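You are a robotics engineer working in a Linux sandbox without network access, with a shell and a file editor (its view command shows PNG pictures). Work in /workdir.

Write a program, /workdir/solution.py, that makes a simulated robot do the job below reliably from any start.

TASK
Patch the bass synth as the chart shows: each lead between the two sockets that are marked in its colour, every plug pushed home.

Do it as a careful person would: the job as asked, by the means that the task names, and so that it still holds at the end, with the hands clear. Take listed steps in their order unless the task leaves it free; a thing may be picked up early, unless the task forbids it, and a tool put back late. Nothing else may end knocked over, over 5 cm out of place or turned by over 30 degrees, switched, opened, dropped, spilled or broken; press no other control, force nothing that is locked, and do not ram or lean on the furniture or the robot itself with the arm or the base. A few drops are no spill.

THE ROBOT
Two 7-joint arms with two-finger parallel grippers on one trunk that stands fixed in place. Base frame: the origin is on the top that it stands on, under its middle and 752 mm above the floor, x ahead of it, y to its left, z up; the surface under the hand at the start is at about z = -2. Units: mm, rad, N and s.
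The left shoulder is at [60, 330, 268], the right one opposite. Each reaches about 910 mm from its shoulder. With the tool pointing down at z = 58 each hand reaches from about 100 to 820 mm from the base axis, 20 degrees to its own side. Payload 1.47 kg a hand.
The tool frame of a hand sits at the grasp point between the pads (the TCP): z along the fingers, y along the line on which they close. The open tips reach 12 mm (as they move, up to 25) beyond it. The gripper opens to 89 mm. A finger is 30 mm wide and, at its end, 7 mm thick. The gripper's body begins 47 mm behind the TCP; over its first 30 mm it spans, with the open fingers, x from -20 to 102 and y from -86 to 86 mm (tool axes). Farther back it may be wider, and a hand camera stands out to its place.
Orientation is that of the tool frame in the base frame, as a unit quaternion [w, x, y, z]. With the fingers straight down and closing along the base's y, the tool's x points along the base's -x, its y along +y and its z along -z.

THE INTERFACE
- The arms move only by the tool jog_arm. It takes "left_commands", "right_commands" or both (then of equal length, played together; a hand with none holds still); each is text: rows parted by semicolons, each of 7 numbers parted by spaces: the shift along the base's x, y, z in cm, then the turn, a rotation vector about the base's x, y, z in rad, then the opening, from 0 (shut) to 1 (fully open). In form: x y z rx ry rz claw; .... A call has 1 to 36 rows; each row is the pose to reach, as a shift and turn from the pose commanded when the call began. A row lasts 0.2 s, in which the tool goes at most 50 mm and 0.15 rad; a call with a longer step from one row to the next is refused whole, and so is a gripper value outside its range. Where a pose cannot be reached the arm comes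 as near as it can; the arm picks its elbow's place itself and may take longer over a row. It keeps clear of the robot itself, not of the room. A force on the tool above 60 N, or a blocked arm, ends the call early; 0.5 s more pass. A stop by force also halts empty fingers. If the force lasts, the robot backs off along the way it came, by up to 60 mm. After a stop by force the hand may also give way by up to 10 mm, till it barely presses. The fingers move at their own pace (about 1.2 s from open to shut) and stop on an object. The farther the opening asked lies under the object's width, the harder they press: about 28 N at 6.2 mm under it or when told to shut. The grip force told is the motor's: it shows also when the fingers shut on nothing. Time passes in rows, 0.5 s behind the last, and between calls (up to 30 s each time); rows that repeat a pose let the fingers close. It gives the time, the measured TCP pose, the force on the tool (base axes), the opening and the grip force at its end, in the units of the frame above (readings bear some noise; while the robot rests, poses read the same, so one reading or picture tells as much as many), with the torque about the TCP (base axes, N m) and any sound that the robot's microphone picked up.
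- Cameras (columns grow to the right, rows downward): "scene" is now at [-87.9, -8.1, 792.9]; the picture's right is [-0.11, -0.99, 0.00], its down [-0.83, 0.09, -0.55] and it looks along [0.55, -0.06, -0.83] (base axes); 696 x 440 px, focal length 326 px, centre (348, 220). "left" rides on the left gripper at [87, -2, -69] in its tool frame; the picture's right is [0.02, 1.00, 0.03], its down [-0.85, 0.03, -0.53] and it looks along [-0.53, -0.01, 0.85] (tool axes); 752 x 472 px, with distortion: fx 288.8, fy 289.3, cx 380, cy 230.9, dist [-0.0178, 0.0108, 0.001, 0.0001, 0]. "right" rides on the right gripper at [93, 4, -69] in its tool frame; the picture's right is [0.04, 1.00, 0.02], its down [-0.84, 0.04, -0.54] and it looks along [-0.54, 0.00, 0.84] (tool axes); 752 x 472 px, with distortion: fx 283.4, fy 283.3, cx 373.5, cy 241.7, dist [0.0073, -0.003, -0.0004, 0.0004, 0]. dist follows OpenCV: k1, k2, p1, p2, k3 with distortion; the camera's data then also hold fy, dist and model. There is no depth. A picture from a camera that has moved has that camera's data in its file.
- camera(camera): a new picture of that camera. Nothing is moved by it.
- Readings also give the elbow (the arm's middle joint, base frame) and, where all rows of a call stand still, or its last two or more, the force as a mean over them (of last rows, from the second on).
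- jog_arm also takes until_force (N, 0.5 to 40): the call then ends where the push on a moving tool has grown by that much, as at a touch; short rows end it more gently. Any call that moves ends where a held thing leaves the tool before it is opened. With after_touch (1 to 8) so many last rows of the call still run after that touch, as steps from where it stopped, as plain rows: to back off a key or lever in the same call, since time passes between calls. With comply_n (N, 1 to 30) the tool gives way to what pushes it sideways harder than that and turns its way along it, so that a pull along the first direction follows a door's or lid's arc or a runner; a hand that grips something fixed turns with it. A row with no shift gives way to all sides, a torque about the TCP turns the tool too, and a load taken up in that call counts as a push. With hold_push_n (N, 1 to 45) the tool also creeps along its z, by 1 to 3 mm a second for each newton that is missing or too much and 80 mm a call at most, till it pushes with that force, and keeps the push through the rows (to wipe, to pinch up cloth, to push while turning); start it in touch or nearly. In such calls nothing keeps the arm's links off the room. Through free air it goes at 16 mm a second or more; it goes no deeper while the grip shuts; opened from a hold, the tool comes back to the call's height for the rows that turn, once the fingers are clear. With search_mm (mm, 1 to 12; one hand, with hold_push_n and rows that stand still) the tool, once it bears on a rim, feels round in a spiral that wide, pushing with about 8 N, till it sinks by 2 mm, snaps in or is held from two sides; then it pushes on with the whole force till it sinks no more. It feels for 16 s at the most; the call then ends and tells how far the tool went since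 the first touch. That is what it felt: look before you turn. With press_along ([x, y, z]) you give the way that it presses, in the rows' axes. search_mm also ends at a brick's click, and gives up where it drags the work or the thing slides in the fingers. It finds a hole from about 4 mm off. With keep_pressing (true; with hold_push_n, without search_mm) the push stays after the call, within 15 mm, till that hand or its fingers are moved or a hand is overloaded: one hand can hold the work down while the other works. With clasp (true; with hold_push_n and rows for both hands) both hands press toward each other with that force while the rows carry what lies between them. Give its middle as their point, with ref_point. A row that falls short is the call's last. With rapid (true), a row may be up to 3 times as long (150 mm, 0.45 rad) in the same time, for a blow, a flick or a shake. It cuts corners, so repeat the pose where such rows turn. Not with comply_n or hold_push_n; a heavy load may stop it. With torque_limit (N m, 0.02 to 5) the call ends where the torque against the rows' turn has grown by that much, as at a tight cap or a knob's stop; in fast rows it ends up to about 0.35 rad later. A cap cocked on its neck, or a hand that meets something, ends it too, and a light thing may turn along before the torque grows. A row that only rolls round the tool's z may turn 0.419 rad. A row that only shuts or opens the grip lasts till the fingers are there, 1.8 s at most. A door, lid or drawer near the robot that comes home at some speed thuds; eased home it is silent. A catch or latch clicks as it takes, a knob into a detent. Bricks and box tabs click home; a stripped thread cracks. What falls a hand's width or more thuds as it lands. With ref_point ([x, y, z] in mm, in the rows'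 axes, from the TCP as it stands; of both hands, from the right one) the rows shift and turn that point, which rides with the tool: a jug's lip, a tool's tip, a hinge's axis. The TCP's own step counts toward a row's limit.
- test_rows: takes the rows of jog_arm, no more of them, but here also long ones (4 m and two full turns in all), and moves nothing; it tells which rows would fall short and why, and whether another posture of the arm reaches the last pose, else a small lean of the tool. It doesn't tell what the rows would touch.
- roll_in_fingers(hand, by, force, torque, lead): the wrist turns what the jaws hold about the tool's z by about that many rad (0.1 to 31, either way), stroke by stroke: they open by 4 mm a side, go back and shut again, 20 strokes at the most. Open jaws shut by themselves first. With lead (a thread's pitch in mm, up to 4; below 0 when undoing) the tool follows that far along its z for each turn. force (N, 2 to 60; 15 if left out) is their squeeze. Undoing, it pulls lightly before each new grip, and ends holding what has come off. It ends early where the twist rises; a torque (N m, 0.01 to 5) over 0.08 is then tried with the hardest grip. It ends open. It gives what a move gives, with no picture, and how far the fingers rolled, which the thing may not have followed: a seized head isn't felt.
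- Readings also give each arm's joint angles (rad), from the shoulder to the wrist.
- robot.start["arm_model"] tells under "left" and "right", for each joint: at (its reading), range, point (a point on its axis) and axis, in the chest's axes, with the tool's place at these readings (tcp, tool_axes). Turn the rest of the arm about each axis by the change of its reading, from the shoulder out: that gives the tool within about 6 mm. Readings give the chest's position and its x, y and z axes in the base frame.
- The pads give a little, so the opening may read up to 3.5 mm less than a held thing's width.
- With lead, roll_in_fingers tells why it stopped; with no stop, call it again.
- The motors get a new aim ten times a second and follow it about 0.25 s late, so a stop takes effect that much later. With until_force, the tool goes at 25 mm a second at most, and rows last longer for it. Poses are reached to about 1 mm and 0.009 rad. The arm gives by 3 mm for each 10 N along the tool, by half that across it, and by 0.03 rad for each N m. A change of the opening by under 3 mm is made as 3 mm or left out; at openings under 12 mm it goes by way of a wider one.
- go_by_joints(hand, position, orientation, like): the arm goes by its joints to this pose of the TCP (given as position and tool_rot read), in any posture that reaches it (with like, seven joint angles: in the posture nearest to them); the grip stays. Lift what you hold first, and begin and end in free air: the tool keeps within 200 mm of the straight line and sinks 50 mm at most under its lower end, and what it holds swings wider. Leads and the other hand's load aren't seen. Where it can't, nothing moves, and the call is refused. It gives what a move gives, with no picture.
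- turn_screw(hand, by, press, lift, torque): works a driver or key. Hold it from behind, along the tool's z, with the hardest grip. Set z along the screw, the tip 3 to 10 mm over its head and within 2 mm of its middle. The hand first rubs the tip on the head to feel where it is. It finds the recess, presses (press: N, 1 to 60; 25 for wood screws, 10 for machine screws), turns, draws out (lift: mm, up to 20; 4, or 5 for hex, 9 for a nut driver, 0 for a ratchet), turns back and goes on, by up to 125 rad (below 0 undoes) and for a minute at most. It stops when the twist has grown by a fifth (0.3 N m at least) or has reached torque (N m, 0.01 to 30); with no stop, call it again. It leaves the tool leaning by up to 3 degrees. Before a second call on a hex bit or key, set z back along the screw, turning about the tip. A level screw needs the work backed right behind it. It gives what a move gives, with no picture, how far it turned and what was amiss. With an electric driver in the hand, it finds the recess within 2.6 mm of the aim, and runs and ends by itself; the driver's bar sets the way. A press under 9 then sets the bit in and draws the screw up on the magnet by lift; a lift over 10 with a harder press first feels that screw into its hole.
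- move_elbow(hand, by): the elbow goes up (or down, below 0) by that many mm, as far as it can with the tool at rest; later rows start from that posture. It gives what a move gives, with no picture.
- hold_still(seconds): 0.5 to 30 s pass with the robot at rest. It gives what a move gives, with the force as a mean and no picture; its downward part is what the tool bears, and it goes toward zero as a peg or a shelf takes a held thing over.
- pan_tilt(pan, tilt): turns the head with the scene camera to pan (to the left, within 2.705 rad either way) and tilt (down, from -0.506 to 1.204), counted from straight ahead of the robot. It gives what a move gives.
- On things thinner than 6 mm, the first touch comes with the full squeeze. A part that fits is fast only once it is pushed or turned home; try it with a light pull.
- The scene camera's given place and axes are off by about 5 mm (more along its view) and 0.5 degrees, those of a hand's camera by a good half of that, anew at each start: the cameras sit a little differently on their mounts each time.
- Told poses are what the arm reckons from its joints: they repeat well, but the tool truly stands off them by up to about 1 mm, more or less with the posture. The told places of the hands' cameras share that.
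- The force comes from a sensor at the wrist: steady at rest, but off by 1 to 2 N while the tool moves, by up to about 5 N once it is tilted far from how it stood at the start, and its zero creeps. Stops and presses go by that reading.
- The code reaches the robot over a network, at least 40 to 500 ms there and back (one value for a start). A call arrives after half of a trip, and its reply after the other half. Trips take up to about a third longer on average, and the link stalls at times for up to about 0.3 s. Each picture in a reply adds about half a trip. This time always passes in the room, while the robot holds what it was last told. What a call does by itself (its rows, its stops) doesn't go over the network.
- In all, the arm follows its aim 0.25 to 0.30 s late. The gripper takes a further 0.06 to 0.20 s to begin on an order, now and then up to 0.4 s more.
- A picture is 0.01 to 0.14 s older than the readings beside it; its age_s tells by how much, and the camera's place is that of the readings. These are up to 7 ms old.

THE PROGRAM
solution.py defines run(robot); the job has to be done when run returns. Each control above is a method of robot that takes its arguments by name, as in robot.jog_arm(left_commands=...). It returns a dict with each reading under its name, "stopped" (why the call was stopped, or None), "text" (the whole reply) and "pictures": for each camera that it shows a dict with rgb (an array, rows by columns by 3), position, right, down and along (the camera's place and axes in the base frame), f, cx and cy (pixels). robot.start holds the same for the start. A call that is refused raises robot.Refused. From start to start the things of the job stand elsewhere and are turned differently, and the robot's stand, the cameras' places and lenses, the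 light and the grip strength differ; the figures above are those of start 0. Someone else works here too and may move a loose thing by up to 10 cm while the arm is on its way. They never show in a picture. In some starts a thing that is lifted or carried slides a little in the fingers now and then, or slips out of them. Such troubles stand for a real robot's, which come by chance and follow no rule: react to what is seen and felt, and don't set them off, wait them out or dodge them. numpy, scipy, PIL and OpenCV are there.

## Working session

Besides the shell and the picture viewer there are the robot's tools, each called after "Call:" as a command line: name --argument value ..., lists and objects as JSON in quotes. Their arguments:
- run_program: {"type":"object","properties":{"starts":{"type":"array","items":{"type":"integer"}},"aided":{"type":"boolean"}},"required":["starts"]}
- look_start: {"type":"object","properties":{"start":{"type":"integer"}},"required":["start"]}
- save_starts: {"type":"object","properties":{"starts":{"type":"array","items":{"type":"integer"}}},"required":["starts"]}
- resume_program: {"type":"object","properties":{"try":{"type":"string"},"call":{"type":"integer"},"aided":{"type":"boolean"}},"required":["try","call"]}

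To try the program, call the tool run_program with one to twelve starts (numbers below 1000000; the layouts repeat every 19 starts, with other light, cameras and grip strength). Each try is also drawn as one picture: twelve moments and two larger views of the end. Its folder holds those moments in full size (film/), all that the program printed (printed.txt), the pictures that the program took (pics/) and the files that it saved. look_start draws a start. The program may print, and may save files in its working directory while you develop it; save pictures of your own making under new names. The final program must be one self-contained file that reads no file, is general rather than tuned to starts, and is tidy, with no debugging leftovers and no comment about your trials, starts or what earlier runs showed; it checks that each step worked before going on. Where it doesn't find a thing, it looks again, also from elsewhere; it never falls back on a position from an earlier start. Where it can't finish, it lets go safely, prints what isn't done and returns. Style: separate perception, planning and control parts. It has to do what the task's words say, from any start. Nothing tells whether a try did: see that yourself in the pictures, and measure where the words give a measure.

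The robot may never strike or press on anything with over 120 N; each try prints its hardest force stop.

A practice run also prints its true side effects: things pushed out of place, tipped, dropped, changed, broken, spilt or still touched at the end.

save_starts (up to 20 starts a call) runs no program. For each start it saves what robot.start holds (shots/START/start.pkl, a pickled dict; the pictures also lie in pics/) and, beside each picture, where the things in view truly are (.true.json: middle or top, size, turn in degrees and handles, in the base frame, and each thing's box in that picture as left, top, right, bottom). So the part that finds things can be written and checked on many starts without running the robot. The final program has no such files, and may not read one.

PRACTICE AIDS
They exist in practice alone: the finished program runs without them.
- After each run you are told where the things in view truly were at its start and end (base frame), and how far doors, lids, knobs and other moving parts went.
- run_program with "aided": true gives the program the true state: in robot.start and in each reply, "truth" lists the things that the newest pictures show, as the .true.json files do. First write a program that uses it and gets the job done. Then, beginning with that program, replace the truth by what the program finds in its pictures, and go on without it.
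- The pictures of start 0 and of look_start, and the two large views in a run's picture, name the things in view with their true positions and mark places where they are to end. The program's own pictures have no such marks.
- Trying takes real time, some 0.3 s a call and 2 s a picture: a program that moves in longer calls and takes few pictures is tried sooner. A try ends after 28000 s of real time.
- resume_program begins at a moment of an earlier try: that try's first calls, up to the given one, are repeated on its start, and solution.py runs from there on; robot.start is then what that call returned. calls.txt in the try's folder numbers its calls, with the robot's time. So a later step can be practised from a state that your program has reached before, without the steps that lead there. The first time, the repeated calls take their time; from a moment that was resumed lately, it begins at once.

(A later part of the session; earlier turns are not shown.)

```bash
cd /workdir && cat src/21_plan.py src/40_survey.py
```

```text
def seat(lean, depth):
    """A plug in the tool's frame, its pin `lean` degrees from x toward z and its axis `depth` within the fingers."""
    cos, sin = np.cos(np.radians(lean)), np.sin(np.radians(lean))
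    axis, inward = np.array([cos, 0, sin]), np.array([sin, 0, -cos]) * np.sign(cos)
    corner = np.array([-FINGER_HALF * np.sign(round(inward[0], 3)), 0, fingertip(0)])
    return Plug(corner + depth * inward + 1.5 * axis, axis)


def hand_on(plug, held, facing, roll=0.0):
    """The tool's pose in which the plug sits as `held`, with the camera's side toward `facing`."""
    across = turn(plug.axis, roll) @ heading(facing - 90)
    across = unit(across - (across @ plug.axis) * plug.axis)
    R = np.c_[plug.axis, across, np.cross(plug.axis, across)] @ np.c_[held.axis, Y, np.cross(held.axis, Y)].T
    return Pose(plug.centre - R @ held.centre, R)


def hand_round(plug, held, facing):
    """Like hand_on, for a hanging plug; where its cord bends toward the hand's back, the hand is canted to miss it."""
    way = heading(facing)
    cant = np.copysign(14 * (plug.axis @ way > 0.025), plug.axis @ np.cross(Z, way))
    return hand_on(replace(plug, axis=turn(way, cant) @ plug.axis), held, facing)


def depth_of(held):
    """How far the fingers reach past the axis of a plug that points out of them."""
    return np.cross(held.centre - [-FINGER_HALF, 0, fingertip(0)], Y) @ held.axis


def can_insert(held):
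    """Whether a plug so held can be stood upright in a socket with the hand clear of the panel."""
    return held.axis[0] > 0 and held.axis[2] > 0.79 and 0 < depth_of(held) < 22


def behind(pose):
    """The level direction toward the camera's side of the hand."""
    return heading(azimuth(pose.R[:, 0]))


def way_to(standing, swivel=0.0):
    """The poses from which a plug is brought down to where it stands in its socket."""
    return [standing.shifted(160 * Z + 60 * behind(standing)).swivelled(swivel), standing.shifted(85 * Z)]


def catching_spot(synth, socket, sign, misses):
    """Where a plug for that socket is caught: above all cords, and after misses more to the catcher's side."""
    x, y, z = synth.socket(socket)
    return np.array([np.clip(x - 60, 480, 530), sign * np.clip(sign * y, -20 + 45 * misses, 90), z + 245])


def likely_hole(misses):
    """Where to try a pin next, toward the camera and across; each miss has these two and how deep the pin got.

    A picture tells the distance least well; a plug farther from the camera also hangs lower, and beside its hole
    the pin sinks a little into the rim.
    """
    places = level_grid(np.zeros(3), 18, 0.5)[..., :2]
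    apart = norm(places[..., None, :] - misses[:, :2])
    misfit = misses[:, 2] - 1.5 * ramp(apart, 3.3, 2) + 0.23 * places[..., :1]
    shared = misfit.sum(-1) / max(len(misses), 1)
    odds = np.prod((0.01 + ramp(apart, 0.7, 2.2)) / (1 + ((misfit - shared[..., None]) / 0.5) ** 2), -1)
    odds /= (1 + (shared / 1.2) ** 2) ** 2 * (1 + norm((places - [-2, 0]) / [4.5, 1.6]) ** 2) ** 2.5
    return places.reshape(-1, 2)[ndimage.gaussian_filter(odds, 2).argmax()]


PICK_SEAT, CATCH_SEAT, PUSH_SEAT = seat(60, 6), seat(56, 12), seat(70, 13)
# Each of these leaves more room than the one before between the hand's back and the cord of a hanging plug.
CATCH_SEATS = [CATCH_SEAT, seat(54, 10), seat(52.5, 8)]


@dataclass
class Grasp:
    """A way to take a lying plug."""
    plug: Plug
    held: Plug
    roll: float

    @property
    def pose(self):
        return hand_on(self.plug, self.held, azimuth(self.plug.axis) + 180 * (self.held.axis[0] < 0), self.roll)

    @property
    def away(self):
        """The direction in which the hand leaves the plug, square to it."""
        return self.pose.R @ np.cross(Y, self.held.axis) * np.sign(self.held.axis[0])


class PlugPlanner(Planner):
    """The courses by which an arm can do each step with a plug."""

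    def grasps(self, plugs, views, tried):
        """From high above down onto one of the lying plugs; poses like those tried before are avoided."""
        world, options = self.world, []
        for plug in plugs:
            flat = plug.axis[2] == 0
            clutter = finger_room(views, plug)[1]
            for lean, roll in itertools.product((60, 56, 30, 0, -30, 150, 180, 210),
                                                (0, 8, -8) if flat else range(-160, 181, 20)):
                grasp = Grasp(plug, seat(lean, BARREL_RADIUS * world.scale - 0.7 if flat else 7), roll)
                pose = grasp.pose
                hover = pose.shifted(45 * grasp.away)
                if pose.R[2, 2] > -0.3 or (room := min(world.room(pose.shifted(3 * Z)), world.room(hover))) < 1:
                    continue
                cost = 4 * (not can_insert(grasp.held)) + 0.3 * (lean == 56) + (14 if flat else 2) * abs(pose.R[2, 1])
                cost += 14 * clutter + 8 * max(0.85 - plug.quality, 0) + 6 * ramp(room, 4.5, 2)
                cost += sum(1 + 3 * (norm(rotvec(old.R @ pose.R.T)) < 0.3)
                            for old in tried if norm(old.p - pose.p) < 25)
                options.append(([world.clear_of_cords(hover.shifted(80 * Z)), hover, pose], cost, grasp))
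        return self.courses(sorted(options, key=lambda option: option[1])[:30])

    def dangles(self, held, pose, spot, misses):
        """Up from the pose with the plug in hand, and across until the lead's other plug hangs at the spot."""
        options, best_facing = [], (60, 110, 25)[misses % 3]
        for facing, tilt, flip in itertools.product(range(-30, 121, 30), (45, 60, 75, 90), (0, 1)):
            R = attitude(-self.sign * facing + 180 * flip, -tilt if flip else tilt)
            pin = R @ held.axis
            bend = np.arccos(np.clip(pin[2], -1, 1)) / (np.pi / 2)
            if bend > 1.2:
                continue
            hang = 75 * bend * heading(azimuth(pin)) + (CORD + BARREL + 2 * SLEEVE - 37 * bend ** 2) * Z
            end = Pose(spot + self.world.scale * hang - R @ held.centre, R)
            for share in (1, 0.75, 0.5):
                hoisted = end.shifted(share * (pose.p - end.p) * [1, 1, 0])
                options.append(([hoisted, end], 2 * (1 - share) + abs(facing - best_facing) / 45, None))
        upright = hand_on(Plug(spot, -Z), CATCH_SEAT, self.world.synth.yaw + 180 + 20 * self.sign)
        courses = self.courses(options)
        for later in sorted(self.courses([([upright], 0, None)]), key=lambda course: course.cost)[:1]:
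            for course in courses:
                course.cost += max(joint_distance(course.last, later.last) - 2, 0)
        return courses

    def _at_socket(self, held, socket, way_in, margin=2.0, asides=range(-90, 61, 6)):
        """Through the poses `way_in(pose, swivel)` to the pose in which the plug stands in the socket.

        The hand may be swivelled while it is high up, where its wrist would else be at the end of its range.
        """
        synth, options = self.world.synth, []
        for aside in asides:
            facing = synth.yaw + 180 + self.sign * aside
            pose = hand_on(synth.upright(socket, DETENT), held, facing)
            pushed = hand_on(synth.upright(socket, 0), PUSH_SEAT, facing)
            room = min(self.world.room(pose, socket), self.world.room(pushed, socket))
            for swivel in (0, 20, 40) if room > margin else ():
                cost = abs(aside) / 25 + 2 * ramp(room, 7, 2) + swivel / 30
                options.append((way_in(pose, self.sign * swivel) + [pose], cost, facing))
        return self.courses(options)

    def catches(self, spot, socket):
        """Past two viewpoints to a plug that hangs at the spot, and on with it to the socket."""
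        def way_in(pose, swivel):
            turned, catch = (hand_on(Plug(spot, -Z), CATCH_SEAT, azimuth(behind(pose)) + swivel - self.sign * aside)
                             for aside in (15, 0))
            views = [view.shifted(110 * behind(view) + 70 * Z + self.sign * aside * view.R[:, 1])
                     for view, aside in ((turned, 40), (catch, -30))]
            return views + [catch] + way_to(pose, swivel)

        return self._at_socket(CATCH_SEAT, socket, way_in, margin=3.5, asides=range(-42, 31, 6))

    def insertions(self, held, socket):
        """Down to the socket, best with the hand turned away from where the cord arches."""
        synth, partner = self.world.synth, self.world.chart.partner(socket)
        courses = self._at_socket(held, socket, way_to)
        if partner in self.world.filled:
            arch = azimuth(synth.socket(partner) - synth.socket(socket))
            for course in courses:
                course.cost += 4 * ramp(abs(wrap(course.detail - arch)), 85, 40)
        return courses

    def push_seat(self, q, socket, facing):
        """The most upright grip in which the arm, from that posture, gets the plug home without stretching."""
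        seats = [seat(lean, 13) for lean in (70, 66, 62, 59)]
        poses = [hand_on(self.world.synth.upright(socket, 0), held, facing) for held in seats]
        q, reached = self.kinematics.solve(poses, np.tile(q, (len(seats), 1)), 10, relax=False)
        room = np.array([self.world.room(pose, socket) for pose in poses])
        cost = ~reached + ramp(q[:, 3], 1, 0.6) + ramp(self.arm_clearance(q)[0], 15, -15) + ramp(room, 2, -2)
        return seats[np.argmin(cost + 0.1 * np.arange(len(seats)))]

    def crossings(self, held, pose, socket):
        """Past the front of the lead's other plug to its far side: that way round, the cord is not twisted."""
        other = self.world.synth.socket(self.world.chart.partner(socket))
        attitudes = (pose.R, attitude(-60 * self.sign, 45), attitude(-80 * self.sign, 30))
        return self.courses([([Pose(other + [ahead, -self.sign * past, 290] - R @ held.centre, R)], -past / 50, None)
                             for ahead, past, R in itertools.product((100, 140), (20, 60), attitudes)])

    def reaches(self, socket):
        """With empty fingers to the plug that stands in the socket, from its side."""
        def way_in(pose, swivel):
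            return [self.world.clear_of_cords(pose.shifted(20 * behind(pose)).swivelled(swivel), -pose.R[:, 2])]

        return self._at_socket(seat(64, 13), socket, way_in)

    def escorts(self, held, pose, twin_path, facing, misses):
        """Beside the other hand on its way, so that the cord leads away from that hand with little slack."""
        options, apart = [], (0.85 - 0.08 * misses) * CORD * self.world.scale
        for rank, (ahead, aside) in enumerate(((0.7, 0.4), (0.7, 0.8), (0.45, 0.5), (0.4, 0.9))):
            offset = turn(Z, facing + 180) @ unit([ahead, self.sign * aside, 1]) * apart
            for share in (0, 0.4, 1):
                R = pose.toward(Pose(pose.p, attitude(-40 * self.sign, 65)), share).R
                poses = [Pose(place + offset - R @ held.centre, R) for place in twin_path]
                options.append((poses, share + 0.5 * rank, None))
        return self.courses(options)

    def hold_downs(self, socket):
        """Down with shut fingers onto the panel, beside the hand that pulls a plug out of the socket."""
        world, options = self.world, []
        u = SOCKET_VU[SOCKETS.index(socket), 1]
        for apart, facing, tilt in itertools.product((105, 125, 145, 180), (30, 60, 90, 120), (-10, -20, -30)):
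            R = attitude(world.synth.yaw + self.sign * facing, tilt)
            place = world.synth.point([-66, u + self.sign * apart], 3)
            pose = Pose(place - fingertip(0) * R[:, 2], R)
            if world.synth.outside(place) < -10 and world.room(pose.shifted(5 * Z)) > 3:
                options.append(([world.clear_of_cords(pose, -R[:, 2]), pose], apart / 50 + tilt / 20, None))
        return self.courses(options)

    def resting_places(self):
        """Ways for a plug to lie on the table, clear of the other leads, from which this arm can take it up well."""
        world, options = self.world, []
        taken = cKDTree(np.vstack([world.synth.origin, *world.loose.values()]))
        for v, u, yaw in itertools.product((-190, -130, -70), (240, 300, 360, 420), range(0, 360, 45)):
            centre = world.synth.point([v, self.sign * u], BARREL_RADIUS - CASE_HEIGHT)
            poses = [Grasp(Plug(centre, heading(yaw + off)), PICK_SEAT, 0).pose for off in (-20, 20, 0)]
            if min(world.distance(pose.to_base(HAND_OUTLINE)).min() for pose in poses) > 25:
                free = taken.query(centre + np.outer([-30, 0, 35], heading(yaw)))[0].min()
                options.append((poses, 4 * ramp(free, 40, 5), Plug(centre, heading(yaw))))
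        return self.courses(options)

    def set_downs(self, held, pose, landing=None):
        """Down with the plug in hand to a resting place, pin first, so that the cord trails behind it.

        If the lead hangs over a landing, its other plug is first lowered onto that, and this one laid well beside it.
        """
        now, options = held.to_base(pose), []
        for place in self.resting_places():
            plug = place.detail
            cost = place.cost + norm((plug.centre - now.centre)[:2]) / 250 + 0.5 * norm(plug.axis - now.axis)
            ways = [np.clip(now.centre[2] - plug.centre[2], 110, 180) * (Z - 0.5 * plug.axis)]
            if landing is not None:
                ways.insert(0, landing - plug.centre + 75 * plug.axis + 330 * Z)
                cost += 3 * ramp(norm(np.cross(landing - plug.centre, plug.axis)), 70, 30)
            for rise in (3, 20, 45):
                end = Grasp(plug, held, 0).pose.shifted(rise * Z)
                if self.world.room(end) > 6:
                    poses = [self.world.clear_of_cords(end.shifted(way)) for way in ways] + [end]
                    options.append((poses, cost + rise / 15, None))
                    break
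        return self.courses(sorted(options, key=lambda option: option[1])[:40])


class Survey:
    """Finds the synth, reads the chart and calibrates the hand cameras."""

    # Distance, facing (for the left hand; mirrored for the right) and tilt of the views of the panel.
    PANEL_VIEWS = [(200, -130, 35), (190, 165, -10), (310, 95, -12), (210, 80, 30), (310, 20, 30)]

    def __init__(self, robot, arms, world):
        self.robot, self.arms, self.world = robot, arms, world

    def run(self):
        """Fill in what is known of the world; gives the look of the panel."""
        self.world.synth = self.spot_synth()
        for _ in range(2):
            with suppress(Setback):
                return self.measure()
        return self.measure()

    def measure(self):
        world = self.world
        near, far = sorted(self.arms, key=lambda arm: -arm.sign * world.synth.origin[1])
        if far.pose.p[1] * far.sign < 300:
            far.park()
        chart_views = self.view_chart(near)
        far.parked = False
        far.park()
        panel_views = self.view_panel(near)
        near.park()
        panel_views += self.view_panel(far)
        sightings = (find_synth(view, world.synth.origin[2]) for view in panel_views)
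        world.synth = next(filter(None, sightings), world.synth)
        world.synth, calibrations = fit_survey(panel_views, world.synth)
        world.table = world.synth.origin[2] - CASE_HEIGHT * world.scale
        for arm in self.arms:
            arm.calibration = calibrations[arm.side]
        for view in chart_views:
            view.calibrate(near.calibration)
        world.chart = read_chart(chart_views) or world.chart
        for colour in world.chart.patch:
            world.loose[colour] = np.concatenate([lead_points(view, colour, world.synth) for view in panel_views])
        return PanelPrint(panel_views, world.synth)

    def spot_synth(self):
        z = self.world.table + CASE_HEIGHT
        pictures = self.robot.start["pictures"]
        views = [View(pictures[arm.side], arm.side, arm.pose) for arm in self.arms] + [View(pictures["scene"])]
        for view in views:
            if synth := find_synth(view, z):
                return synth
        for pan in (0.0, 0.35, -0.35):
            self.robot.pan_tilt(pan=pan, tilt=0.9)
            for arm in self.arms:
                arm.move(arm.pose.shifted([0, 60 * arm.sign, 25]))
            scene = View(self.robot.camera(camera="scene")["pictures"]["scene"])
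            for view in [scene] + [arm.look() for arm in self.arms]:
                if synth := find_synth(view, z):
                    return synth
        raise Setback("the synth was not found")

    def view_chart(self, arm):
        """Look behind the synth until two pictures agree on the chart."""
        behind = self.world.synth.point([-270, 0], 25)
        views = []
        for sideways, facing, distance in ((0, 175, 300), (0, 155, 320), (-1, 170, 360), (1, 170, 360), (-1, 150, 400)):
            target = behind * [1, 0.5, 1] + 90 * sideways * arm.sign * Y
            facings = -arm.sign * (facing - np.array([0, 8, 16]))
            try:
                arm.travel(arm.planner.viewpoints(target, [distance], facings, [58, 50]))
            except Setback:
                continue
            views.append(arm.look())
            self.world.chart = read_chart(views)
            if self.world.chart:
                return views
        raise Setback("the chart could not be read")

    def view_panel(self, arm):
        views = []
        for distance, facing, tilt in self.PANEL_VIEWS:
            facings = arm.sign * (facing + np.array([0, -15, 15, -30, 30]))
            try:
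                arm.travel(arm.planner.viewpoints(self.world.synth.origin, [distance, distance + 30], facings,
                                                  [tilt, tilt + 12, tilt - 12]))
            except Setback:
                continue
            views.append(arm.look())
        return views
```

```bash
cd /workdir && cat src/50_hand.py
```

```text
class Handling:
    """The single steps with the plugs of one lead.  Each checks its own result and raises Setback if it failed.

    `tried` are grasps that failed; `misses` counts the tries of each arm with the plug it holds, and the pushes
    at each socket; `snapped` are the sockets whose plugs were heard to snap in.
    """

    LOOSE_GRIP = 8.0
    SHOULDER = 23.0
    TAPS = 20

    def __init__(self, world, panel, colour):
        self.world, self.panel, self.colour = world, panel, colour
        self.barrel = 2 * BARREL_RADIUS * world.scale
        self.tried, self.misses, self.snapped = [], Counter(), set()

    def finder(self, *views, gripped=False):
        return PlugFinder(views, self.colour, self.world, gripped)

    def follow_synth(self, *views):
        """Find the synth anew in the pictures; true if it shows."""
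        synth, match = self.panel.locate(views, self.world.synth)
        if match > 0.6:
            self.world.synth = synth
        return match > 0.6

    def check_synth(self, arm, view):
        """Make sure that the synth still stands where the hand is heading; if it doesn't show, step back and look."""
        before = self.world.synth.point(SOCKET_VU)
        if self.follow_synth(view):
            if norm(self.world.synth.point(SOCKET_VU) - before).max() < 15:
                return
        else:
            for _ in range(2):
                pose = arm.pose
                arm.ease(Pose(pose.p + 25 * (behind(pose) + Z), turn(pose.R[:, 1], 18) @ pose.R), escorted=True)
                if self.follow_synth(arm.look()):
                    break
        raise Setback("the synth has moved")

    def close_on(self, arm, held):
        """Shut the fingers and note how the plug sits in them."""
        self.pinch(arm)
        arm.held = Plug(held.centre * [1, 0, 1], unit(held.axis * [1, 0, 1]))
        self.misses[arm] = 0

    def pinch(self, arm):
        arm.grip(0)
        if abs(arm.width - self.barrel) > 2.2:
            self.let_go(arm)
            raise Setback("the fingers did not close on the plug alone")

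    def let_go(self, arm):
        arm.held = None
        arm.grip(max(arm.width, self.barrel) + self.LOOSE_GRIP)

    def check_seat(self, arm, view):
        """See whether the plug has slid along its axis in the fingers."""
        plug = arm.held.to_base(arm.pose)
        seen = self.finder(view, gripped=True).shifted(plug, [plug.axis, arm.pose.R[:, 1]], [12, 3])
        if seen.quality > 0.7:
            arm.held = seen.to_local(arm.pose)

    def pick_up(self, arm, courses):
        arm.grip(56)
        course = arm.travel(courses)
        grasp = course.detail
        self.tried.append(grasp.pose)
        if not arm.ease(course.poses[1]):
            raise Setback("something is in the way above the plug")
        view = arm.look()
        plug = self.finder(view).again(grasp.plug)
        if plug.quality < 0.62 or norm(plug.centre - grasp.plug.centre) > 10:
            raise Setback("the plug is not where it was seen")
        grasp = replace(grasp, plug=plug)
        arm.grip(finger_room([view], plug)[0])
        if arm.move(grasp.pose.shifted(15 * grasp.away), step=8):
            if not arm.move(grasp.pose.shifted(-5 * grasp.away), step=1.2, until_force=3):
                arm.move(arm.pose.shifted(0.8 * grasp.away))
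        self.close_on(arm, plug.to_local(arm.pose))
        self.tried.pop()
        arm.ease(arm.pose.shifted(15 * grasp.away), course.poses[0])

    def set_down(self, arm):
        """Lay the lead on the table so that the plug in hand can be taken up anew.

        From afar, the other plug is first landed beside the synth: over the table's edge it would pull the lead off.
        """
        arm.other.park()
        landing = self.world.synth.point([-70, 320 * arm.sign], -CASE_HEIGHT)
        if afar := norm(arm.pose.p - landing) > CORD:
            self.dangle(arm, landing + 290 * Z)
        *_, above, down = arm.travel(arm.planner.set_downs(arm.held, arm.pose, landing if afar else None)).poses
        if not arm.ease(above, down) and arm.pose.p[2] > down.p[2] + 40:
            arm.ease(above)
            raise Setback("the lead could not be laid down")
        self.let_go(arm)
        self.world.loose[self.colour] = down.p[None]
        arm.ease(arm.pose.shifted(60 * Z))

    def dangle(self, arm, spot):
        """Lift the lead by the plug in hand until its other plug hangs at the spot."""
        course = arm.travel(arm.planner.dangles(arm.held, arm.pose, spot, self.misses[arm] - 1))
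        self.world.loose.pop(self.colour, None)
        if not arm.ease(course.poses[1]):
            raise Setback("the lead could not be carried over the synth")

    def hand_over(self, holder, socket):
        """The holder lets the lead's free plug hang, and the other hand takes it out of the air."""
        catcher = holder.other
        spot = catching_spot(self.world.synth, socket, catcher.sign, self.misses[holder])
        self.misses[holder] += 1
        catcher.park()
        self.dangle(holder, spot)
        self.world.hanging = spot
        try:
            catcher.grip(FULL_OPENING)
            poses = catcher.travel(catcher.planner.catches(spot, socket)).poses
            for held in CATCH_SEATS:
                if self.catch(catcher, self.watch(catcher, poses[:2], spot), held, azimuth(behind(poses[2]))):
                    self.check_seat(holder, holder.look())
                    return
                catcher.move(catcher.pose.shifted(50 * behind(catcher.pose)), poses[0], opening=FULL_OPENING)
            raise Setback("the hanging plug could not be caught")
        finally:
            if not catcher.held:
                catcher.park()
            self.world.hanging = None

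    def watch(self, arm, viewpoints, spot):
        """The hanging plug, once it is seen to be at rest."""
        view, last = arm.look(), Plug(spot, -Z)
        for k in range(1, 14):
            arm.move(viewpoints[k % 2])
            earlier, view = view, arm.look()
            plug = self.finder(earlier, view).hanging(spot)
            if min(plug.quality, last.quality) > 0.7 and norm(plug.centre - last.centre) < 2 + k / 4:
                return plug
            last = plug
        raise Setback("no plug hangs under the hand")

    def catch(self, arm, plug, held, facing):
        """Close the fingers on a hanging plug; true if it then sits well in them."""
        arm.move(hand_round(plug, held, facing).shifted(45 * heading(facing)), opening=50)
        for _ in range(3):
            arm.move(hand_round(plug, held, facing), step=8, rest=3)
            plug = self.finder(arm.look()).ranged(plug)
            if plug.quality < 0.7:
                return False
            if norm(plug.to_local(arm.pose).centre - held.centre) < 5:
                break
        with suppress(Setback):
            self.close_on(arm, plug.to_local(arm.pose))
            plug = self.finder(arm.look(), gripped=True).ranged(arm.held.to_base(arm.pose))
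            if plug.quality > 0.7:
                arm.held = plug.to_local(arm.pose)
            if norm(arm.held.centre - held.centre) < 9 and depth_of(arm.held) > 3:
                return True
        self.let_go(arm)
        return False

    def hand_back(self, catcher):
        """With a plug in each hand: let the lower one hang from the other hand again."""
        holder, height = catcher.other, self.world.synth.origin[2] + 270 - catcher.pose.p[2]
        catcher.ease(catcher.pose.shifted(max(height, 0) * Z), escorted=True)
        above = catcher.pose.p + 0.92 * CORD * self.world.scale * Z - 70 * behind(catcher.pose)
        holder.ease(Pose(above, holder.pose.R))
        self.let_go(catcher)
        catcher.ease(catcher.pose.shifted(90 * behind(catcher.pose) + 40 * Z), opening=FULL_OPENING)

    def insert(self, arm, socket):
        """Feel the plug in hand into the socket, as far as it goes lightly, and let it stand there."""
        world = self.world
        self.misses[arm] += 1
        facing = self.bring_over(arm, socket)
        view = arm.look()
        self.check_seat(arm, view)
        self.check_synth(arm, view)
        standing = hand_on(world.synth.upright(socket, DETENT), arm.held, facing)
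        touching = standing.shifted((PIN * world.scale - DETENT) * Z)
        if not arm.ease(way_to(standing)[1], touching.shifted(8 * Z), escorted=True):
            raise Setback("something is in the way above the socket")
        self.feel_for_hole(arm, touching)
        if not self.sink(arm, world.synth.socket(socket), standing.p[2] + 1):
            arm.press(touching.p[2] + 5, 12, 6)
            raise Setback("the plug jams")
        world.filled.add(socket)
        self.misses[arm.other] = self.misses[socket] = 0
        self.snapped.discard(socket)
        if arm.snapped:
            self.snapped.add(socket)
        arm.jog(arm.pose)
        self.let_go(arm)
        return facing

    def bring_over(self, arm, socket):
        """Carry the plug in hand to above its socket; gives the way that the hand faces there."""
        other, tether = arm.other, self.world.tether(socket)
        if not other.held:
            other.park()
        courses = arm.planner.insertions(arm.held, socket)
        if other.held and courses:
            tether = arm.pose.p, CORD
            best = min(courses, key=lambda course: Planner.effort(course, [arm.q, course.first], tether))
            path = np.array([pose.p for pose in [arm.pose] + best.poses])
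            other.travel(other.planner.escorts(other.held, other.pose, path, best.detail, self.misses[arm] - 1), tether)
        elif arm.held.to_base(arm.pose).axis[2] > -0.8:
            with suppress(Setback):
                arm.travel(arm.planner.crossings(arm.held, arm.pose, socket), tether)
        return arm.travel(courses, tether, escorted=True).detail

    def feel_for_hole(self, arm, touching):
        """Tap the pin on the panel until it sinks."""
        axes, misses, surface = np.array([behind(touching), touching.R[:, 1], -Z]), np.zeros((0, 3)), 1.0
        for _ in range(self.TAPS):
            arm.move(touching.shifted(np.r_[likely_hole(misses), surface - 4] @ axes), step=4, rest=2)
            arm.tare()
            if arm.press(touching.p[2] - surface - 4, 3.5, 2):
                return
            misses = np.vstack([misses, axes @ (arm.pose.p - touching.p)])
            surface = min(np.median(misses[:, 2]), 1)
            arm.jog(arm.pose.shifted(max(misses[-1, 2] - surface + 3, 3) * Z), step=4)
        raise Setback("the plug did not find its hole")

    @staticmethod
    def sink(arm, mouth, height):
        """Press a pin that has found its hole down to about that height; where it jams, swing it as it is urged."""
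        for _ in range(6):
            if arm.pose.p[2] <= height or arm.press(height, 15, 4) or arm.pose.p[2] < height + 3:
                break
            across, urge = arm.pose.R[:, 1], arm.moment + np.cross(arm.pose.p - mouth, arm.force) / 1000
            swing = turn(across, 2.5 * np.sign(urge @ across))
            arm.jog(Pose(arm.aim.p + (swing - np.eye(3)) @ (arm.pose.p - mouth), swing @ arm.aim.R))
        return arm.snapped or arm.pose.p[2] < height + 7

    def abandon(self, arm, socket):
        """Bring a plug that won't go in down to the panel and leave it there."""
        down = arm.travel(arm.planner.insertions(CATCH_SEAT, socket), self.world.tether(socket)).poses
        arm.ease(down[1], down[2].shifted(25 * Z + 15 * behind(down[2])))
        self.let_go(arm)
        self.back_out(arm)

    def gap_under(self, view, socket, quality=0.55):
        """How far the plug in the socket stands above home; infinite if it doesn't show that well."""
        plug = self.finder(view).shifted(self.world.synth.upright(socket, 9), [Z, view.camera.R[:, 0]], [13, 3])
        return plug.centre[2] - self.world.synth.upright(socket, 0).centre[2] if plug.quality > quality else np.inf

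    def reach_round(self, arm, socket):
        """Bring the open fingers round a standing plug from its side, under its arching cord."""
        arm.rise()
        arm.grip(FULL_OPENING)
        facing = arm.travel(arm.planner.reaches(socket)).detail
        self.check_synth(arm, arm.look())
        arm.grip(self.barrel + self.LOOSE_GRIP + 2)
        held = arm.planner.push_seat(arm.q, socket, facing)
        around = hand_on(self.world.synth.upright(socket, DETENT), held, facing)
        if not (arm.ease(around.shifted(20 * behind(around))) and arm.move(around, step=3, until_force=6)):
            raise Setback("something is in the way of the plug")
        return facing

    def take_hold(self, arm, socket, facing):
        """With the open fingers round a standing plug: grip it squarely; gives the gap under it."""
        synth, held = self.world.synth, arm.planner.push_seat(arm.q, socket, facing)
        arm.move(hand_on(synth.upright(socket, DETENT), held, facing), step=4)
        seen = self.gap_under(arm.look(), socket)
        gap = seen if np.isfinite(seen) else DETENT * (socket not in self.snapped)
        if abs(gap - DETENT) > 2.5:
            arm.move(hand_on(synth.upright(socket, gap), held, facing), step=4)
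        arm.tare()
        arm.grip(0)
        if np.isinf(seen) and arm.width < 6:
            self.world.vacate(socket)
        self.pinch(arm)
        return gap

    def push_home(self, arm, socket, facing):
        """With the open fingers round a standing plug: push it straight down until it snaps in.

        If it doesn't, the barrel may have slid in the fingers; they then push on its shoulder.
        """
        self.misses[socket] += 1
        for on_shoulder in (False, True):
            gap = self.take_hold(arm, socket, facing)
            if on_shoulder:
                self.let_go(arm)
                arm.move(arm.pose.shifted(self.SHOULDER * Z), step=5)
                arm.grip(0)
            try:
                arm.press(arm.pose.p[2] - gap - 3 - 5 * on_shoulder, 50 if on_shoulder else 32, 3.5)
                if arm.snapped:
                    self.snapped.add(socket)
                    arm.press(arm.pose.p[2] - 3, 19, 3.5)
            finally:
                arm.jog(arm.pose, step=8, rest=1)
                self.let_go(arm)
            if socket in self.snapped or on_shoulder and self.gap_under(arm.look(), socket, 0.93) < 1.3:
                self.world.home.add(socket)
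                self.misses[socket] = 0
                return
        raise Setback("the plug is not home yet")

    def pull_out(self, arm, socket):
        """Take a plug out of its socket again, while the other hand holds the synth down."""
        helper = arm.other
        helper.park()
        gap = self.take_hold(arm, socket, self.reach_round(arm, socket))
        held = self.world.synth.upright(socket, gap).to_local(arm.pose)
        try:
            helper.grip(0)
            down = helper.travel(helper.planner.hold_downs(socket)).poses[1]
            if not helper.ease(down.shifted(10 * Z)):
                raise Setback("something is in the way above the panel")
            helper.tare()
            helper.press(down.p[2] - 20, 30, 3)
            free = arm.press(arm.pose.p[2] + DETENT + 10 - gap, 45, 3.5)
        except Setback:
            free = False
        helper.jog(helper.pose.shifted(10 * Z), step=6)
        if free:
            self.close_on(arm, held)
            self.world.vacate(socket)
        else:
            arm.jog(arm.pose, step=8)
            self.let_go(arm)
        helper.rise(-helper.pose.R[:, 2])
        helper.park()
        if not (free and arm.ease(arm.pose.shifted(160 * Z))):
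            raise Setback("the plug could not be pulled out")

    def back_out(self, arm):
        """Draw the open fingers off a plug and up out of the cords."""
        arm.ease(arm.pose.shifted(20 * behind(arm.pose) + 8 * Z))
        arm.rise(-arm.pose.R[:, 2])
```

```bash
cd /workdir && cat src/60_job.py src/30_arm.py
```

```text
class Lead:
    """Gets one lead into its sockets, choosing each step by where its two plugs are."""

    SETBACKS = 12
    # Where a lead is looked for, in panel coordinates.
    PLACES = [(v, side * u) for v, u in ((-70, 290), (-170, 420), (-50, 60), (20, 400), (-260, 280))
              for side in (1, -1)]

    def __init__(self, arms, world, panel, colour):
        self.arms, self.world, self.colour = arms, world, colour
        self.sockets, self.last_seen = world.chart.patch[colour], world.synth.origin
        self.steps = Handling(world, panel, colour)

    @property
    def done(self):
        return self.world.home.issuperset(self.sockets)

    def patch(self):
        setbacks = 0
        for _ in range(5 * self.SETBACKS):
            if self.done or setbacks >= self.SETBACKS:
                break
            try:
                self.next_step()
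            except Setback as setback:
                print(f"{self.colour} lead: {setback}")
                setbacks += setback.weight
                self.withdraw()
        self.empty_hands()

    def holders(self):
        """The arms that hold a plug, the lower one first."""
        return sorted((arm for arm in self.arms if arm.held), key=lambda arm: arm.pose.p[2])

    def empty_sockets(self):
        return [socket for socket in self.sockets if socket not in self.world.filled]

    def next_step(self):
        world, steps, holders, empty = self.world, self.steps, self.holders(), self.empty_sockets()
        filled = sorted(world.filled.intersection(self.sockets), key=lambda socket: socket in world.home)
        tries = 3 if len(holders) == 1 else 2
        if not empty and steps.misses[filled[0]] < 2:
            arm = self.arm_for(filled[0])
            arm.other.park()
            steps.push_home(arm, filled[0], steps.reach_round(arm, filled[0]))
            steps.back_out(arm)
        elif holders and (steps.misses[holders[0]] >= tries or not all(can_insert(arm.held) for arm in holders)):
            self.free_hand(holders[0])
        elif holders and len(holders) == len(empty):
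            socket = self.first_of(empty, holders[0])
            steps.push_home(holders[0], socket, steps.insert(holders[0], socket))
            steps.back_out(holders[0])
        elif holders:
            steps.hand_over(holders[0], self.first_of(empty, holders[0].other))
        elif filled:
            steps.pull_out(self.arm_for(filled[0]), filled[0])
        else:
            steps.pick_up(*self.find_loose_plug())

    @staticmethod
    def first_of(sockets, catcher):
        """The socket for the caught plug: the cord is twisted least if that is to the front and to the far side."""
        return max(sockets, key=lambda socket: socket[0] - 1.2 * catcher.sign * socket[1])

    def arm_for(self, socket):
        """The arm on whose side of the panel the socket is."""
        return max(self.arms, key=lambda arm: arm.sign * (socket[1] - 3 + self.world.synth.origin[1] / 1000))

    def free_hand(self, arm):
        """Give up the hold on a plug without dropping the lead."""
        if arm.other.held:
            self.steps.hand_back(arm)
        elif len(self.empty_sockets()) == 1:
            self.steps.abandon(arm, *self.empty_sockets())
        else:
            self.steps.set_down(arm)

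    def empty_hands(self):
        for arm in self.holders():
            with suppress(Setback):
                self.free_hand(arm)
            if arm.held:
                arm.held = None
                arm.ease(arm.pose.shifted((self.world.floor(arm.pose.p) + 30 - arm.pose.p[2]) * Z))
                self.steps.let_go(arm)

    def find_loose_plug(self):
        """Look over one place after another until a plug shows that can be taken; gives the arm and its courses."""
        if len(self.world.loose.get(self.colour, [])):
            self.last_seen = np.median(self.world.loose[self.colour], 0)
        places = self.world.synth.point(self.PLACES, -CASE_HEIGHT)
        for place in sorted(places, key=lambda place: norm(place - self.last_seen)):
            arm = max(self.arms, key=lambda arm: arm.sign * place[1])
            arm.other.park()
            arm.rise()
            arm.grip(FULL_OPENING)
            views = []
            for shift in np.outer([1, -1], [30, 45 * arm.sign, 0]):
                with suppress(Setback):
                    facings = arm.sign * np.array([0, -25, 25, 60, -60])
                    arm.travel(arm.planner.viewpoints(place + shift, [340, 380, 440], facings, [20, 10]))
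                    views.append(arm.look())
            if views:
                self.steps.follow_synth(*views)
                plugs = [plug for plug in self.steps.finder(*views).lying() if arm.sign * plug.centre[1] > -120][:2]
                plugs = [plug for plug in plugs if plug.quality > max(0.6, plugs[0].quality - 0.2)]
                if courses := arm.planner.grasps(plugs, views, self.steps.tried):
                    self.last_seen = place
                    return arm, courses
        raise NotFound("no plug shows that a hand can take")

    def withdraw(self):
        """After a setback, bring the hands up out of the things."""
        for arm in sorted(self.arms, key=lambda arm: arm.pose.p[2]):
            with suppress(Setback):
                arm.rise()


def patching_order(patch):
    """The colours so that plugs stand in the way of few sockets still to be filled; front sockets come first."""
    order = []

    def rank(colour):
        waiting = {socket for other in patch if other != colour and other not in order for socket in patch[other]}
        hindered = sum((1, col) in waiting for row, col in patch[colour] if row == 0)
        return hindered, -sum(row for row, _ in patch[colour]), min(patch[colour])

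    while len(order) < len(patch):
        order.append(min((colour for colour in patch if colour not in order), key=rank))
    return order


def inspect(arms, world, leads):
    """Look at the patch from several sides; a plug that is seen to have left its place no longer counts as home."""
    views = []
    for arm, facing in itertools.product(arms, (-170, 110, 60)):
        with suppress(Setback):
            arm.other.park()
            arm.rise()
            arm.grip(FULL_OPENING)
            facings = arm.sign * (facing + np.array([0, -15, 15]))
            arm.travel(arm.planner.viewpoints(world.synth.origin + 20 * Z, [300, 330, 360], facings, [-20, -10]))
            views.append(arm.look())
    if len(views) > 2 and leads[0].steps.follow_synth(*views):
        for lead in leads:
            for socket in lead.sockets:
                bare = sum(shows_bare(view, world.synth, socket) for view in views)
                if bare and bare > sum(lead.steps.gap_under(view, socket) < 8 for view in views):
                    world.home.discard(socket)


def patch_synth(robot, arms, world):
    """Do the job; gives the colours of the leads that are not done."""
    panel = Survey(robot, arms, world).run()
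    leads = [Lead(arms, world, panel, colour) for colour in patching_order(world.chart.patch)]
    for _ in range(3):
        if not all(lead.done for lead in leads):
            for lead in leads:
                lead.patch()
            inspect(arms, world, leads)
    return [lead.colour for lead in leads if not lead.done]


def run(robot):
    world = World(table=0.0)
    arms = both_arms(robot, world)
    try:
        missing = patch_synth(robot, arms, world)
        print(f"Not patched: {', '.join(missing)}." if missing else "All leads are patched.")
    except Setback as setback:
        print(f"The synth is not patched: {setback}.")
    for arm in arms:
        with suppress(Setback):
            arm.park()


# ------------------------------------------------------------------- control

class Arm:
    """Moves one arm and takes its pictures.

    `aim` is the pose last commanded, `held` the plug in the fingers, in the tool's frame;
    `force` and `moment` have come to act on the tool since the last tare; `snapped` tells if a snap was heard since.
    """

    TUG = 4.0

    def __init__(self, robot, side, world):
        self.robot, self.side, self.sign = robot, side, SIDES[side]
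        chest = Pose(np.array(robot.start["chest position"]), np.array(robot.start["chest axes"]).T)
        self.kinematics = Kinematics(robot.start["arm_model"][side], chest)
        self.planner = PlugPlanner(side, self.kinematics, world)
        self.calibration, self.idle, self.snapped, self.text = Calibration(), np.zeros(6), False, ""
        self._note(robot.start)
        self.aim, self.opening, self.held, self.parked = self.pose, FULL_OPENING, None, False

    @property
    def other(self):
        return self.planner.other_arm

    def _note(self, reply):
        w, x, y, z = reply[f"{self.side}_tool_rot"]
        self.pose = Pose(np.array(reply[f"{self.side}_position"]), Rotation.from_quat([x, y, z, w]).as_matrix())
        self.q = np.array(reply[f"{self.side}_joint angles"])
        self.load = np.r_[reply[f"{self.side}_force"], reply[f"{self.side}_moment"]]
        self.force, self.moment = np.split(self.load - self.idle, 2)
        self.width = reply[f"{self.side}_gripper_width"]

    def tare(self):
        self.idle, self.force, self.moment, self.snapped = self.load, np.zeros(3), np.zeros(3), False

    def _call(self, control, **arguments):
        """Use one of the robot's controls; true if it ran to its end."""
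        try:
            reply = control(**arguments)
        except self.robot.Refused as refusal:
            self.text = str(refusal)
            return False
        self.text = reply["text"]
        self.snapped |= "snap" in self.text
        for arm in (self, self.other):
            arm._note(reply)
        for arm in (self, self.other):
            if arm.held and arm.width < 9:
                arm.held, self.aim, self.other.aim = None, self.pose, self.other.pose
                raise Setback("a plug slipped out of the fingers")
        return not (reply["stopped"] or "out of reach" in self.text)

    def _rows(self, poses):
        rows = [[*(pose.p - self.aim.p) / 10, *rotvec(pose.R @ self.aim.R.T), self.opening / FULL_OPENING]
                for pose in poses]
        return "; ".join(" ".join(f"{value:.5f}" for value in row) for row in rows)

    def distance(self, points):
        """How far the points are from this arm and its hand, less a margin."""
        links = cdist(points.reshape(-1, 3), self.kinematics.links(self.q[None])[0]) - Kinematics.LINK_RADII
        hand = cKDTree(self.pose.to_base(HAND_OUTLINE)).query(points, distance_upper_bound=200)[0]
        return np.minimum(links.min(1).reshape(hand.shape), hand) - 15

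    def look(self):
        picture = self.robot.camera(camera=self.side)["pictures"][self.side]
        view = View(picture, self.side, self.pose, self.width)
        view.calibrate(self.calibration)
        if self.planner.world.chart:
            view.overlook(self.planner.world.chart.drawing)
        return view

    def jog(self, *poses, opening=None, step=30.0, rest=0, escorted=False, **how):
        """Go straight through the poses and stay for `rest` rows; true if nothing cut the move short.

        If escorted, and the other hand holds the same lead, that one shifts along.
        """
        if opening is not None:
            self.opening = opening
        path, self.parked = [], False
        for start, end in zip((self.aim,) + poses, poses or (self.aim,)):
            count = int(max(norm(end.p - start.p) / step, norm(rotvec(end.R @ start.R.T)) / 0.11)) + 1
            path += [start.toward(end, (k + 1) / count) for k in range(count)]
        path += path[-1:] * rest
        for first in range(0, len(path), 36):
            parts = {self: path[first:first + 36]}
            if escorted and self.held and self.other.held:
                parts[self.other] = [self.other.aim.shifted(pose.p - self.aim.p) for pose in parts[self]]
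            commands = {f"{arm.side}_commands": arm._rows(part) for arm, part in parts.items()}
            done = self._call(self.robot.jog_arm, **commands, **how)
            for arm, part in parts.items():
                arm.aim = part[-1] if done else arm.pose
            if not done:
                return False
        return True

    def move(self, *poses, **how):
        """Like jog, from free air: what the arm stands off its aim is made up for."""
        self.aim = self.pose
        return self.jog(*poses, **how)

    def ease(self, *poses, **how):
        """Like move, but slowly, and stopping at a touch or at the tug of a cord."""
        return self.move(*poses, until_force=self.TUG, **how)

    def press(self, height, force, stride):
        """Go straight down or up with up to that force, giving way sideways; true if the height or a snap ends it."""
        way, snapped = np.sign(height - self.pose.p[2]), self.snapped
        for _ in range(25):
            before, step = self.pose.p[2], min(stride, 0.5 * (force + way * self.force[2]))
            freely = self.jog(self.aim.shifted(0.3 * self.force * [1, 1, 0] + way * step * Z), rest=1)
            if way * (self.pose.p[2] - height) > 0 or self.snapped != snapped:
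                return True
            if not freely or abs(self.pose.p[2] - before) < 0.15 and -way * self.force[2] > 0.75 * force:
                break
        return False

    def grip(self, opening):
        if opening != self.opening:
            self.jog(opening=opening)

    def rise(self, direction=Z):
        """Draw the hand out of the cords; one that has caught on it is slipped off sideways."""
        for attempt in range(10):
            clear = self.planner.world.clear_of_cords(self.pose, direction)
            if norm(clear.p - self.pose.p) < 15 or self.ease(clear, escorted=True):
                return
            slack = self.pose.shifted(-8 * direction)
            self.ease(slack, escorted=True)
            self.ease(slack.shifted(-40 * turn(Z, 110 * attempt) @ behind(slack)), escorted=True)
        raise Setback(f"the {self.side} hand is caught in the cords")

    def swing(self, q, pose):
        """Go by the joints to the pose in that posture; false if the robot can't."""
        x, y, z, w = Rotation.from_matrix(pose.R).as_quat().tolist()
        done = self._call(self.robot.go_by_joints, hand=self.side, position=pose.p.tolist(),
                          orientation=[w, x, y, z], like=q.tolist())
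        self.aim, self.parked = self.pose, False
        return done

    def glide(self, q, pose, escorted=False):
        """Like swing, but gently enough for a lead in the fingers."""
        start = self.pose
        if self.ease(*self.kinematics.poses(np.linspace(self.q, q, 4)[1:-1]), pose, escorted=escorted):
            if abs(q - self.q).max() > 0.3:
                self.swing(q, pose)
            return True
        if "out of reach" in self.text:
            return False
        self.ease(start.toward(self.pose, max(1 - 30 / (1 + norm(start.p - self.pose.p)), 0)), escorted=escorted)
        raise Setback("the lead has caught on something")

    def travel(self, courses, tether=None, **how):
        """Go to the beginning of the best of the courses that can be reached, and return that one."""
        if not self.held:
            self.rise()
        go, strides = (self.glide, np.full(7, 0.8)) if self.held else (self.swing, np.r_[np.full(6, 0.95), 7])
        for _ in range(4):
            course, way = self.planner.best_way(self.q, courses, tether)
            if course is None:
                break
            stops = np.concatenate([np.linspace(a, b, 2 + int(max(abs(b - a) / strides)))[1:]
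                                    for a, b in zip(way, way[1:])])
            poses = self.kinematics.poses(stops)[:-1] + course.poses[:1]
            if all(go(q, pose, **how) for q, pose in zip(stops, poses)):
                return course
            courses = [other for other in courses if other is not course]
        raise Setback(f"the {self.side} arm found no way")

    def park(self):
        """Draw the arm back to its own side, as far out as there is room."""
        if not self.parked:
            places = (480, 400, 320) if self.planner.world.chart else (280,)
            self.travel(self.planner.courses([
                ([Pose(np.array([320.0, out * self.sign, 340.0]), attitude(facing, 0))], -out / 300, None)
                for out in places for facing in range(0, 360, 60)]))
            self.parked = True


def both_arms(robot, world):
    left, right = (Arm(robot, side, world) for side in SIDES)
    left.planner.other_arm, right.planner.other_arm = right, left
    return [left, right]
```

```bash
cd /workdir && cat t44.py; echo ------; cat exp/dbg.py; echo ------; grep -n "finger_room\|grasps" *.py exp/*.py | grep -v "^lib\|^solution"; ls runs | tail -50
```

```text
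"""Where the survey puts each loose lead, from a run's first pictures; caches the calibrated views."""
import os; os.environ['OMP_NUM_THREADS']=os.environ['OPENBLAS_NUM_THREADS']='1'; os.environ['NOBUILD']='1'
from off import *
def pic(f):
    j=json.load(open(f[:-3]+'json')); j['rgb']=cv2.imread(f)[...,::-1]
    return View(j,f.split('_')[-1][:-4])
def survey(d):
    fs=sorted((f for f in glob.glob(d+'/pics/*.png') if 'scene' not in f and '/000_' not in f),key=lambda f:int(os.path.basename(f).split('_')[0]))
    first=[pic(f) for f in fs[2:12]]
    synth,cal=fit_survey(first,next(filter(None,(find_synth(v,62) for v in first))))
    return first,synth,cal
COL={'red':(255,0,0),'orange':(255,128,0),'yellow':(255,255,0),'green':(0,255,0),'blue':(0,80,255),'purple':(200,0,255)}
if __name__=='__main__':
  for d in sys.argv[1:]:
    vs,synth,cal=survey(d); out=[]
    pl=np.stack(np.meshgrid(np.arange(-500,400,4.),np.arange(750,-750,-4.),indexing='ij'),-1)[::-1]
    g=synth.point(pl,-62)
    sh=np.array([np.stack([np.where((v.sample(v.open,g)>.5)&(v.depth(g)>10)&(v.sample(v.rgb.max(2),g)>45),v.sample(v.rgb[...,k],g),np.nan) for k in range(3)],-1) for v in vs])
    im=np.nan_to_num(np.nanmedian(sh,0)*.8).astype(np.uint8)
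    for c in HUES:
        P=np.concatenate([lead_points(v,c,synth) for v in vs]); L=synth.frame.to_local(P)/synth.scale
        out.append(f'{c[0]} {(L[:,1]>0).sum()}/{(L[:,1]<0).sum()}')
        for v,u,_ in L: im[int((396-v)/4),int((750-u)/4)]=COL[c]
    cv2.putText(im,d.split('start')[1],(5,20),0,.7,(255,255,255),2)
    for v in (0,100,200): cv2.line(im,(180,int((396-v)/4)),(195,int((396-v)/4)),(255,255,255))
    for u in (-600,-500,-400,400,500,600): cv2.line(im,(int((750-u)/4),170),(int((750-u)/4),180),(255,255,255))
    cv2.imwrite('v/m_%s.png'%os.path.basename(d),im[...,::-1])
    print(d[5:],int(d.split('start')[1])%19,synth.origin.round(),'%.0f'%synth.yaw,*out,*[[round(cal[s].hues[c]) for c in ('red','orange','yellow')] for s in SIDES],flush=True)
------


# ---- development instrumentation (not part of the final program)
import pickle, time, sys, traceback
np.set_printoptions(suppress=True, precision=1, linewidth=200)
LOG = open("log.txt", "w")
_print = print
def log(*a):
    _print(*a, file=LOG, flush=True)
def print(*a):
    (log if ' lead: ' in str(a[0]) else _print)(*a)
CALLS = [0]; LIB = run.__code__.co_firstlineno + 14
class Spy:
    def __init__(s, robot):
        s._r = robot; s.start = robot.start; s.Refused = robot.Refused
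    def __getattr__(s, name):
        def call(**k):
            CALLS[0] += 1
            who = '<'.join([f.name for f in traceback.extract_stack()[-2:-8:-1] if f.name not in ('jog', 'move', 'ease', '_call', '<genexpr>', 'after', 'plug_in', 'wrapped', 'next_step', 'patch', 'run') and f.lineno < LIB][:3])
            how = {a: b for a, b in k.items() if a not in ('left_commands', 'right_commands', 'hand', 'position', 'orientation', 'like', 'press_along')}
            try:
                r = getattr(s._r, name)(**k)
            except s.Refused as e:
                log(f'#{CALLS[0]}', who, 'REFUSED', e, np.array(k.get('position', [])), np.round(k.get('like', []), 2).tolist()); raise
            side = k.get('hand') or next((a[:-9] for a in k if a.endswith('_commands')), 'right'); oth = 'left' if side == 'right' else 'right'
            Spy.time = r.get('time_s', getattr(Spy, 'time', 0))
            if name != 'camera':
                extra = [l.replace("; the commanded pose now lies on the row's line, as far along as the tool got", '').replace('the force on the tool changed by as much as was asked', 'FORCE')[:170] for l in r['text'].split('\n') if not l.startswith(('left_', 'right_', 'chest', 'head', 'time_s', 'left joints', 'right joints', 'truth', 'stops so far'))]
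                q = np.array(r[side + '_joint angles'])
                log(f'#{CALLS[0]}', r['time_s'], side[0], who, r[side + '_position'], 'F', r[side + '_force'], 'w', r[side + '_gripper_width'], *(('q', q) if 'travel' in who else ()), *(('M', r[side + '_moment']) if 'rise' in who or 'sink' in who or r['stopped'] else ()), *(('other', r[oth + '_position'], r[oth + '_force']) if oth + '_commands' in k or norm(np.array(r[oth + '_force'])) > 2.5 else ()),
                    'dq %.2f' % abs(q - k['like']).max() if 'like' in k else '', how or '', extra or '')
            else:
                Spy.last = r
            return r
        return call
_look = Arm.look
def look(self):
    v = _look(self); w = self.planner.world
    who = [f.name for f in traceback.extract_stack()[:-1] if f.name[0] != '<'][-1]
    v.name = f'v{CALLS[0]:04d}_{who}'
    pickle.dump(dict(pic=Spy.last['pictures'][self.side], side=self.side, tool=(self.pose.p, self.pose.R), width=self.width, seat=self.calibration.seat, gains=self.calibration.gains, hues=self.calibration.hues,
                     synth=w.synth and (w.synth.origin, w.synth.yaw, w.synth.scale), table=w.table, filled=set(w.filled), time=Spy.time, q=self.q, held=self.held and (self.held.centre, self.held.axis),
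                     chart=w.chart and (w.chart.frame.p, w.chart.frame.R, w.chart.pitch, w.chart.patch), truth=Spy.last.get('truth')), open(v.name + '.pkl', 'wb'))
    log('   pic', v.name, Spy.time)
    return v
Arm.look = look
def show(x):
    if isinstance(x, Plug): return 'Plug(%s %s q%.2f)' % (x.centre, np.round(x.axis, 2).tolist(), x.quality)
    if isinstance(x, Synth): return 'Synth(%s %.1f)' % (x.origin, x.yaw)
    if isinstance(x, Grasp): return 'Grasp(%s lean %.0f roll %d)' % (show(x.plug), np.degrees(np.arctan2(x.held.axis[2], x.held.axis[0])), x.roll)
    if isinstance(x, Course): return 'Course(cost %.1f %s q %s z %s)' % (x.cost, show(x.detail), x.first, x.poses[0].R[:, 2])
    if isinstance(x, (list, tuple)): return '[' + ' '.join(map(show, x)) + ']' if len(x) < 5 else f'<{len(x)}>'
    if isinstance(x, (float, np.floating)): return '%.2f' % x
    if isinstance(x, (View, Pose)) or callable(x): return ''
    if isinstance(x, Arm): return x.side
    return str(x)
def trace(cls, name, args=False):
    f = getattr(cls, name, None)
    if f is None: return
    def wrapped(self, *a, **k):
        try: r = f(self, *a, **k)
        except Setback as e:
            log('   !!', name, e)
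            if name == 'next_step': scene(self.arms[0].robot, 'setback')
            raise
        if name != 'next_step': log('   >', name, *(map(show, a) if args else ()), '=', show(r))
        return r
    setattr(cls, name, wrapped)
for n in ('lying', 'again', 'hanging'): trace(PlugFinder, n, n == 'hanging')
_shifted = PlugFinder.shifted
def shifted(self, plug, d, sp):
    r = _shifted(self, plug, d, sp); log('   > shifted', np.array(d) @ (r.centre - plug.centre), 'q%.2f' % r.quality); return r
PlugFinder.shifted = shifted
trace(PanelPrint, 'locate'); trace(Arm, 'travel'); trace(Handling, 'gap_under', True); trace(Lead, 'next_step')
_patch = Lead.patch
def patch(self):
    log('=====', self.colour); return _patch(self)
Lead.patch = patch
def scene(robot, tag):
    r = robot.camera(camera='scene'); cv2.imwrite(f'v{CALLS[0]:04d}_{tag}_scene.png', np.array(r['pictures']['scene']['rgb'], np.uint8)[..., ::-1])
_ease = Arm.ease
def ease(self, *a, **k):
    ok = _ease(self, *a, **k)
    if not ok:
        text = self.text
        for a in (self, self.other):
            if not a.parked: a.look()
        scene(self.robot, 'ease'); self.text = text
    return ok
Arm.ease = ease
_run = run
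def run(robot):
    t = time.time()
    try: _run(Spy(robot))
    except Exception: log(traceback.format_exc()); print(traceback.format_exc()[-400:])
    print('real %.0f s, cpu %.0f s, %d MB' % (time.time() - t, time.process_time(), __import__('resource').getrusage(0).ru_maxrss // 1024))
------
dg3.py:3:_g=PlugPlanner.grasps
dg3.py:17:PlugPlanner.grasps=g
sim.py:93:lib.PlugFinder=Finder; lib.finger_room=lambda v,p:(28,0.); Arm.look=lambda s:NoView
t26.py:7:v=[load(f) for f in sorted(glob.glob(d+'/v*find_loose_plug.pkl'))[:2]]; w=world_of(v[0]); t=time.time(); pl=PlugFinder(v,'yellow',w).lying(); print(pl,finger_room(v,pl[0]),P.locate(v,s),time.time()-t)
t4.py:26:            g,s=go(A,A.planner.grasps(ps,V,[]),stay=True); h=A.held=g.detail.held; out+=['g',s,'%.0f'%np.degrees(np.arctan2(h.axis[2],h.axis[0]))]
t4.py:30:                g,s=go(A,A.planner.grasps([p],V,[]),stay=True); h=A.held=g.detail.held; out+=['g',s,'%.0f'%np.degrees(np.arctan2(h.axis[2],h.axis[0]))]
023_start2024
023_start2028
023_start2029
023_start2030
023_start2031
024_start2028
024_start2029
024_start381
024_start388
024_start389
024_start391
025_start0
025_start1
025_start12
025_start4
025_start6
025_start9
026_start3003
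026_start3008
026_start3009
026_start3010
026_start3011
026_start3013
026_start3014
026_start3015
026_start3019
026_start3020
027_start3002
027_start3004
027_start3005
027_start3006
027_start3007
027_start3012
027_start3016
027_start3017
027_start3018
027_start3034
028_start3012
029_start3012
030_start3004
030_start3006
030_start3008
030_start3011
030_start3012
030_start3020
031_start3010
031_start3011
031_start3012
031_start3013
031_start3019
```

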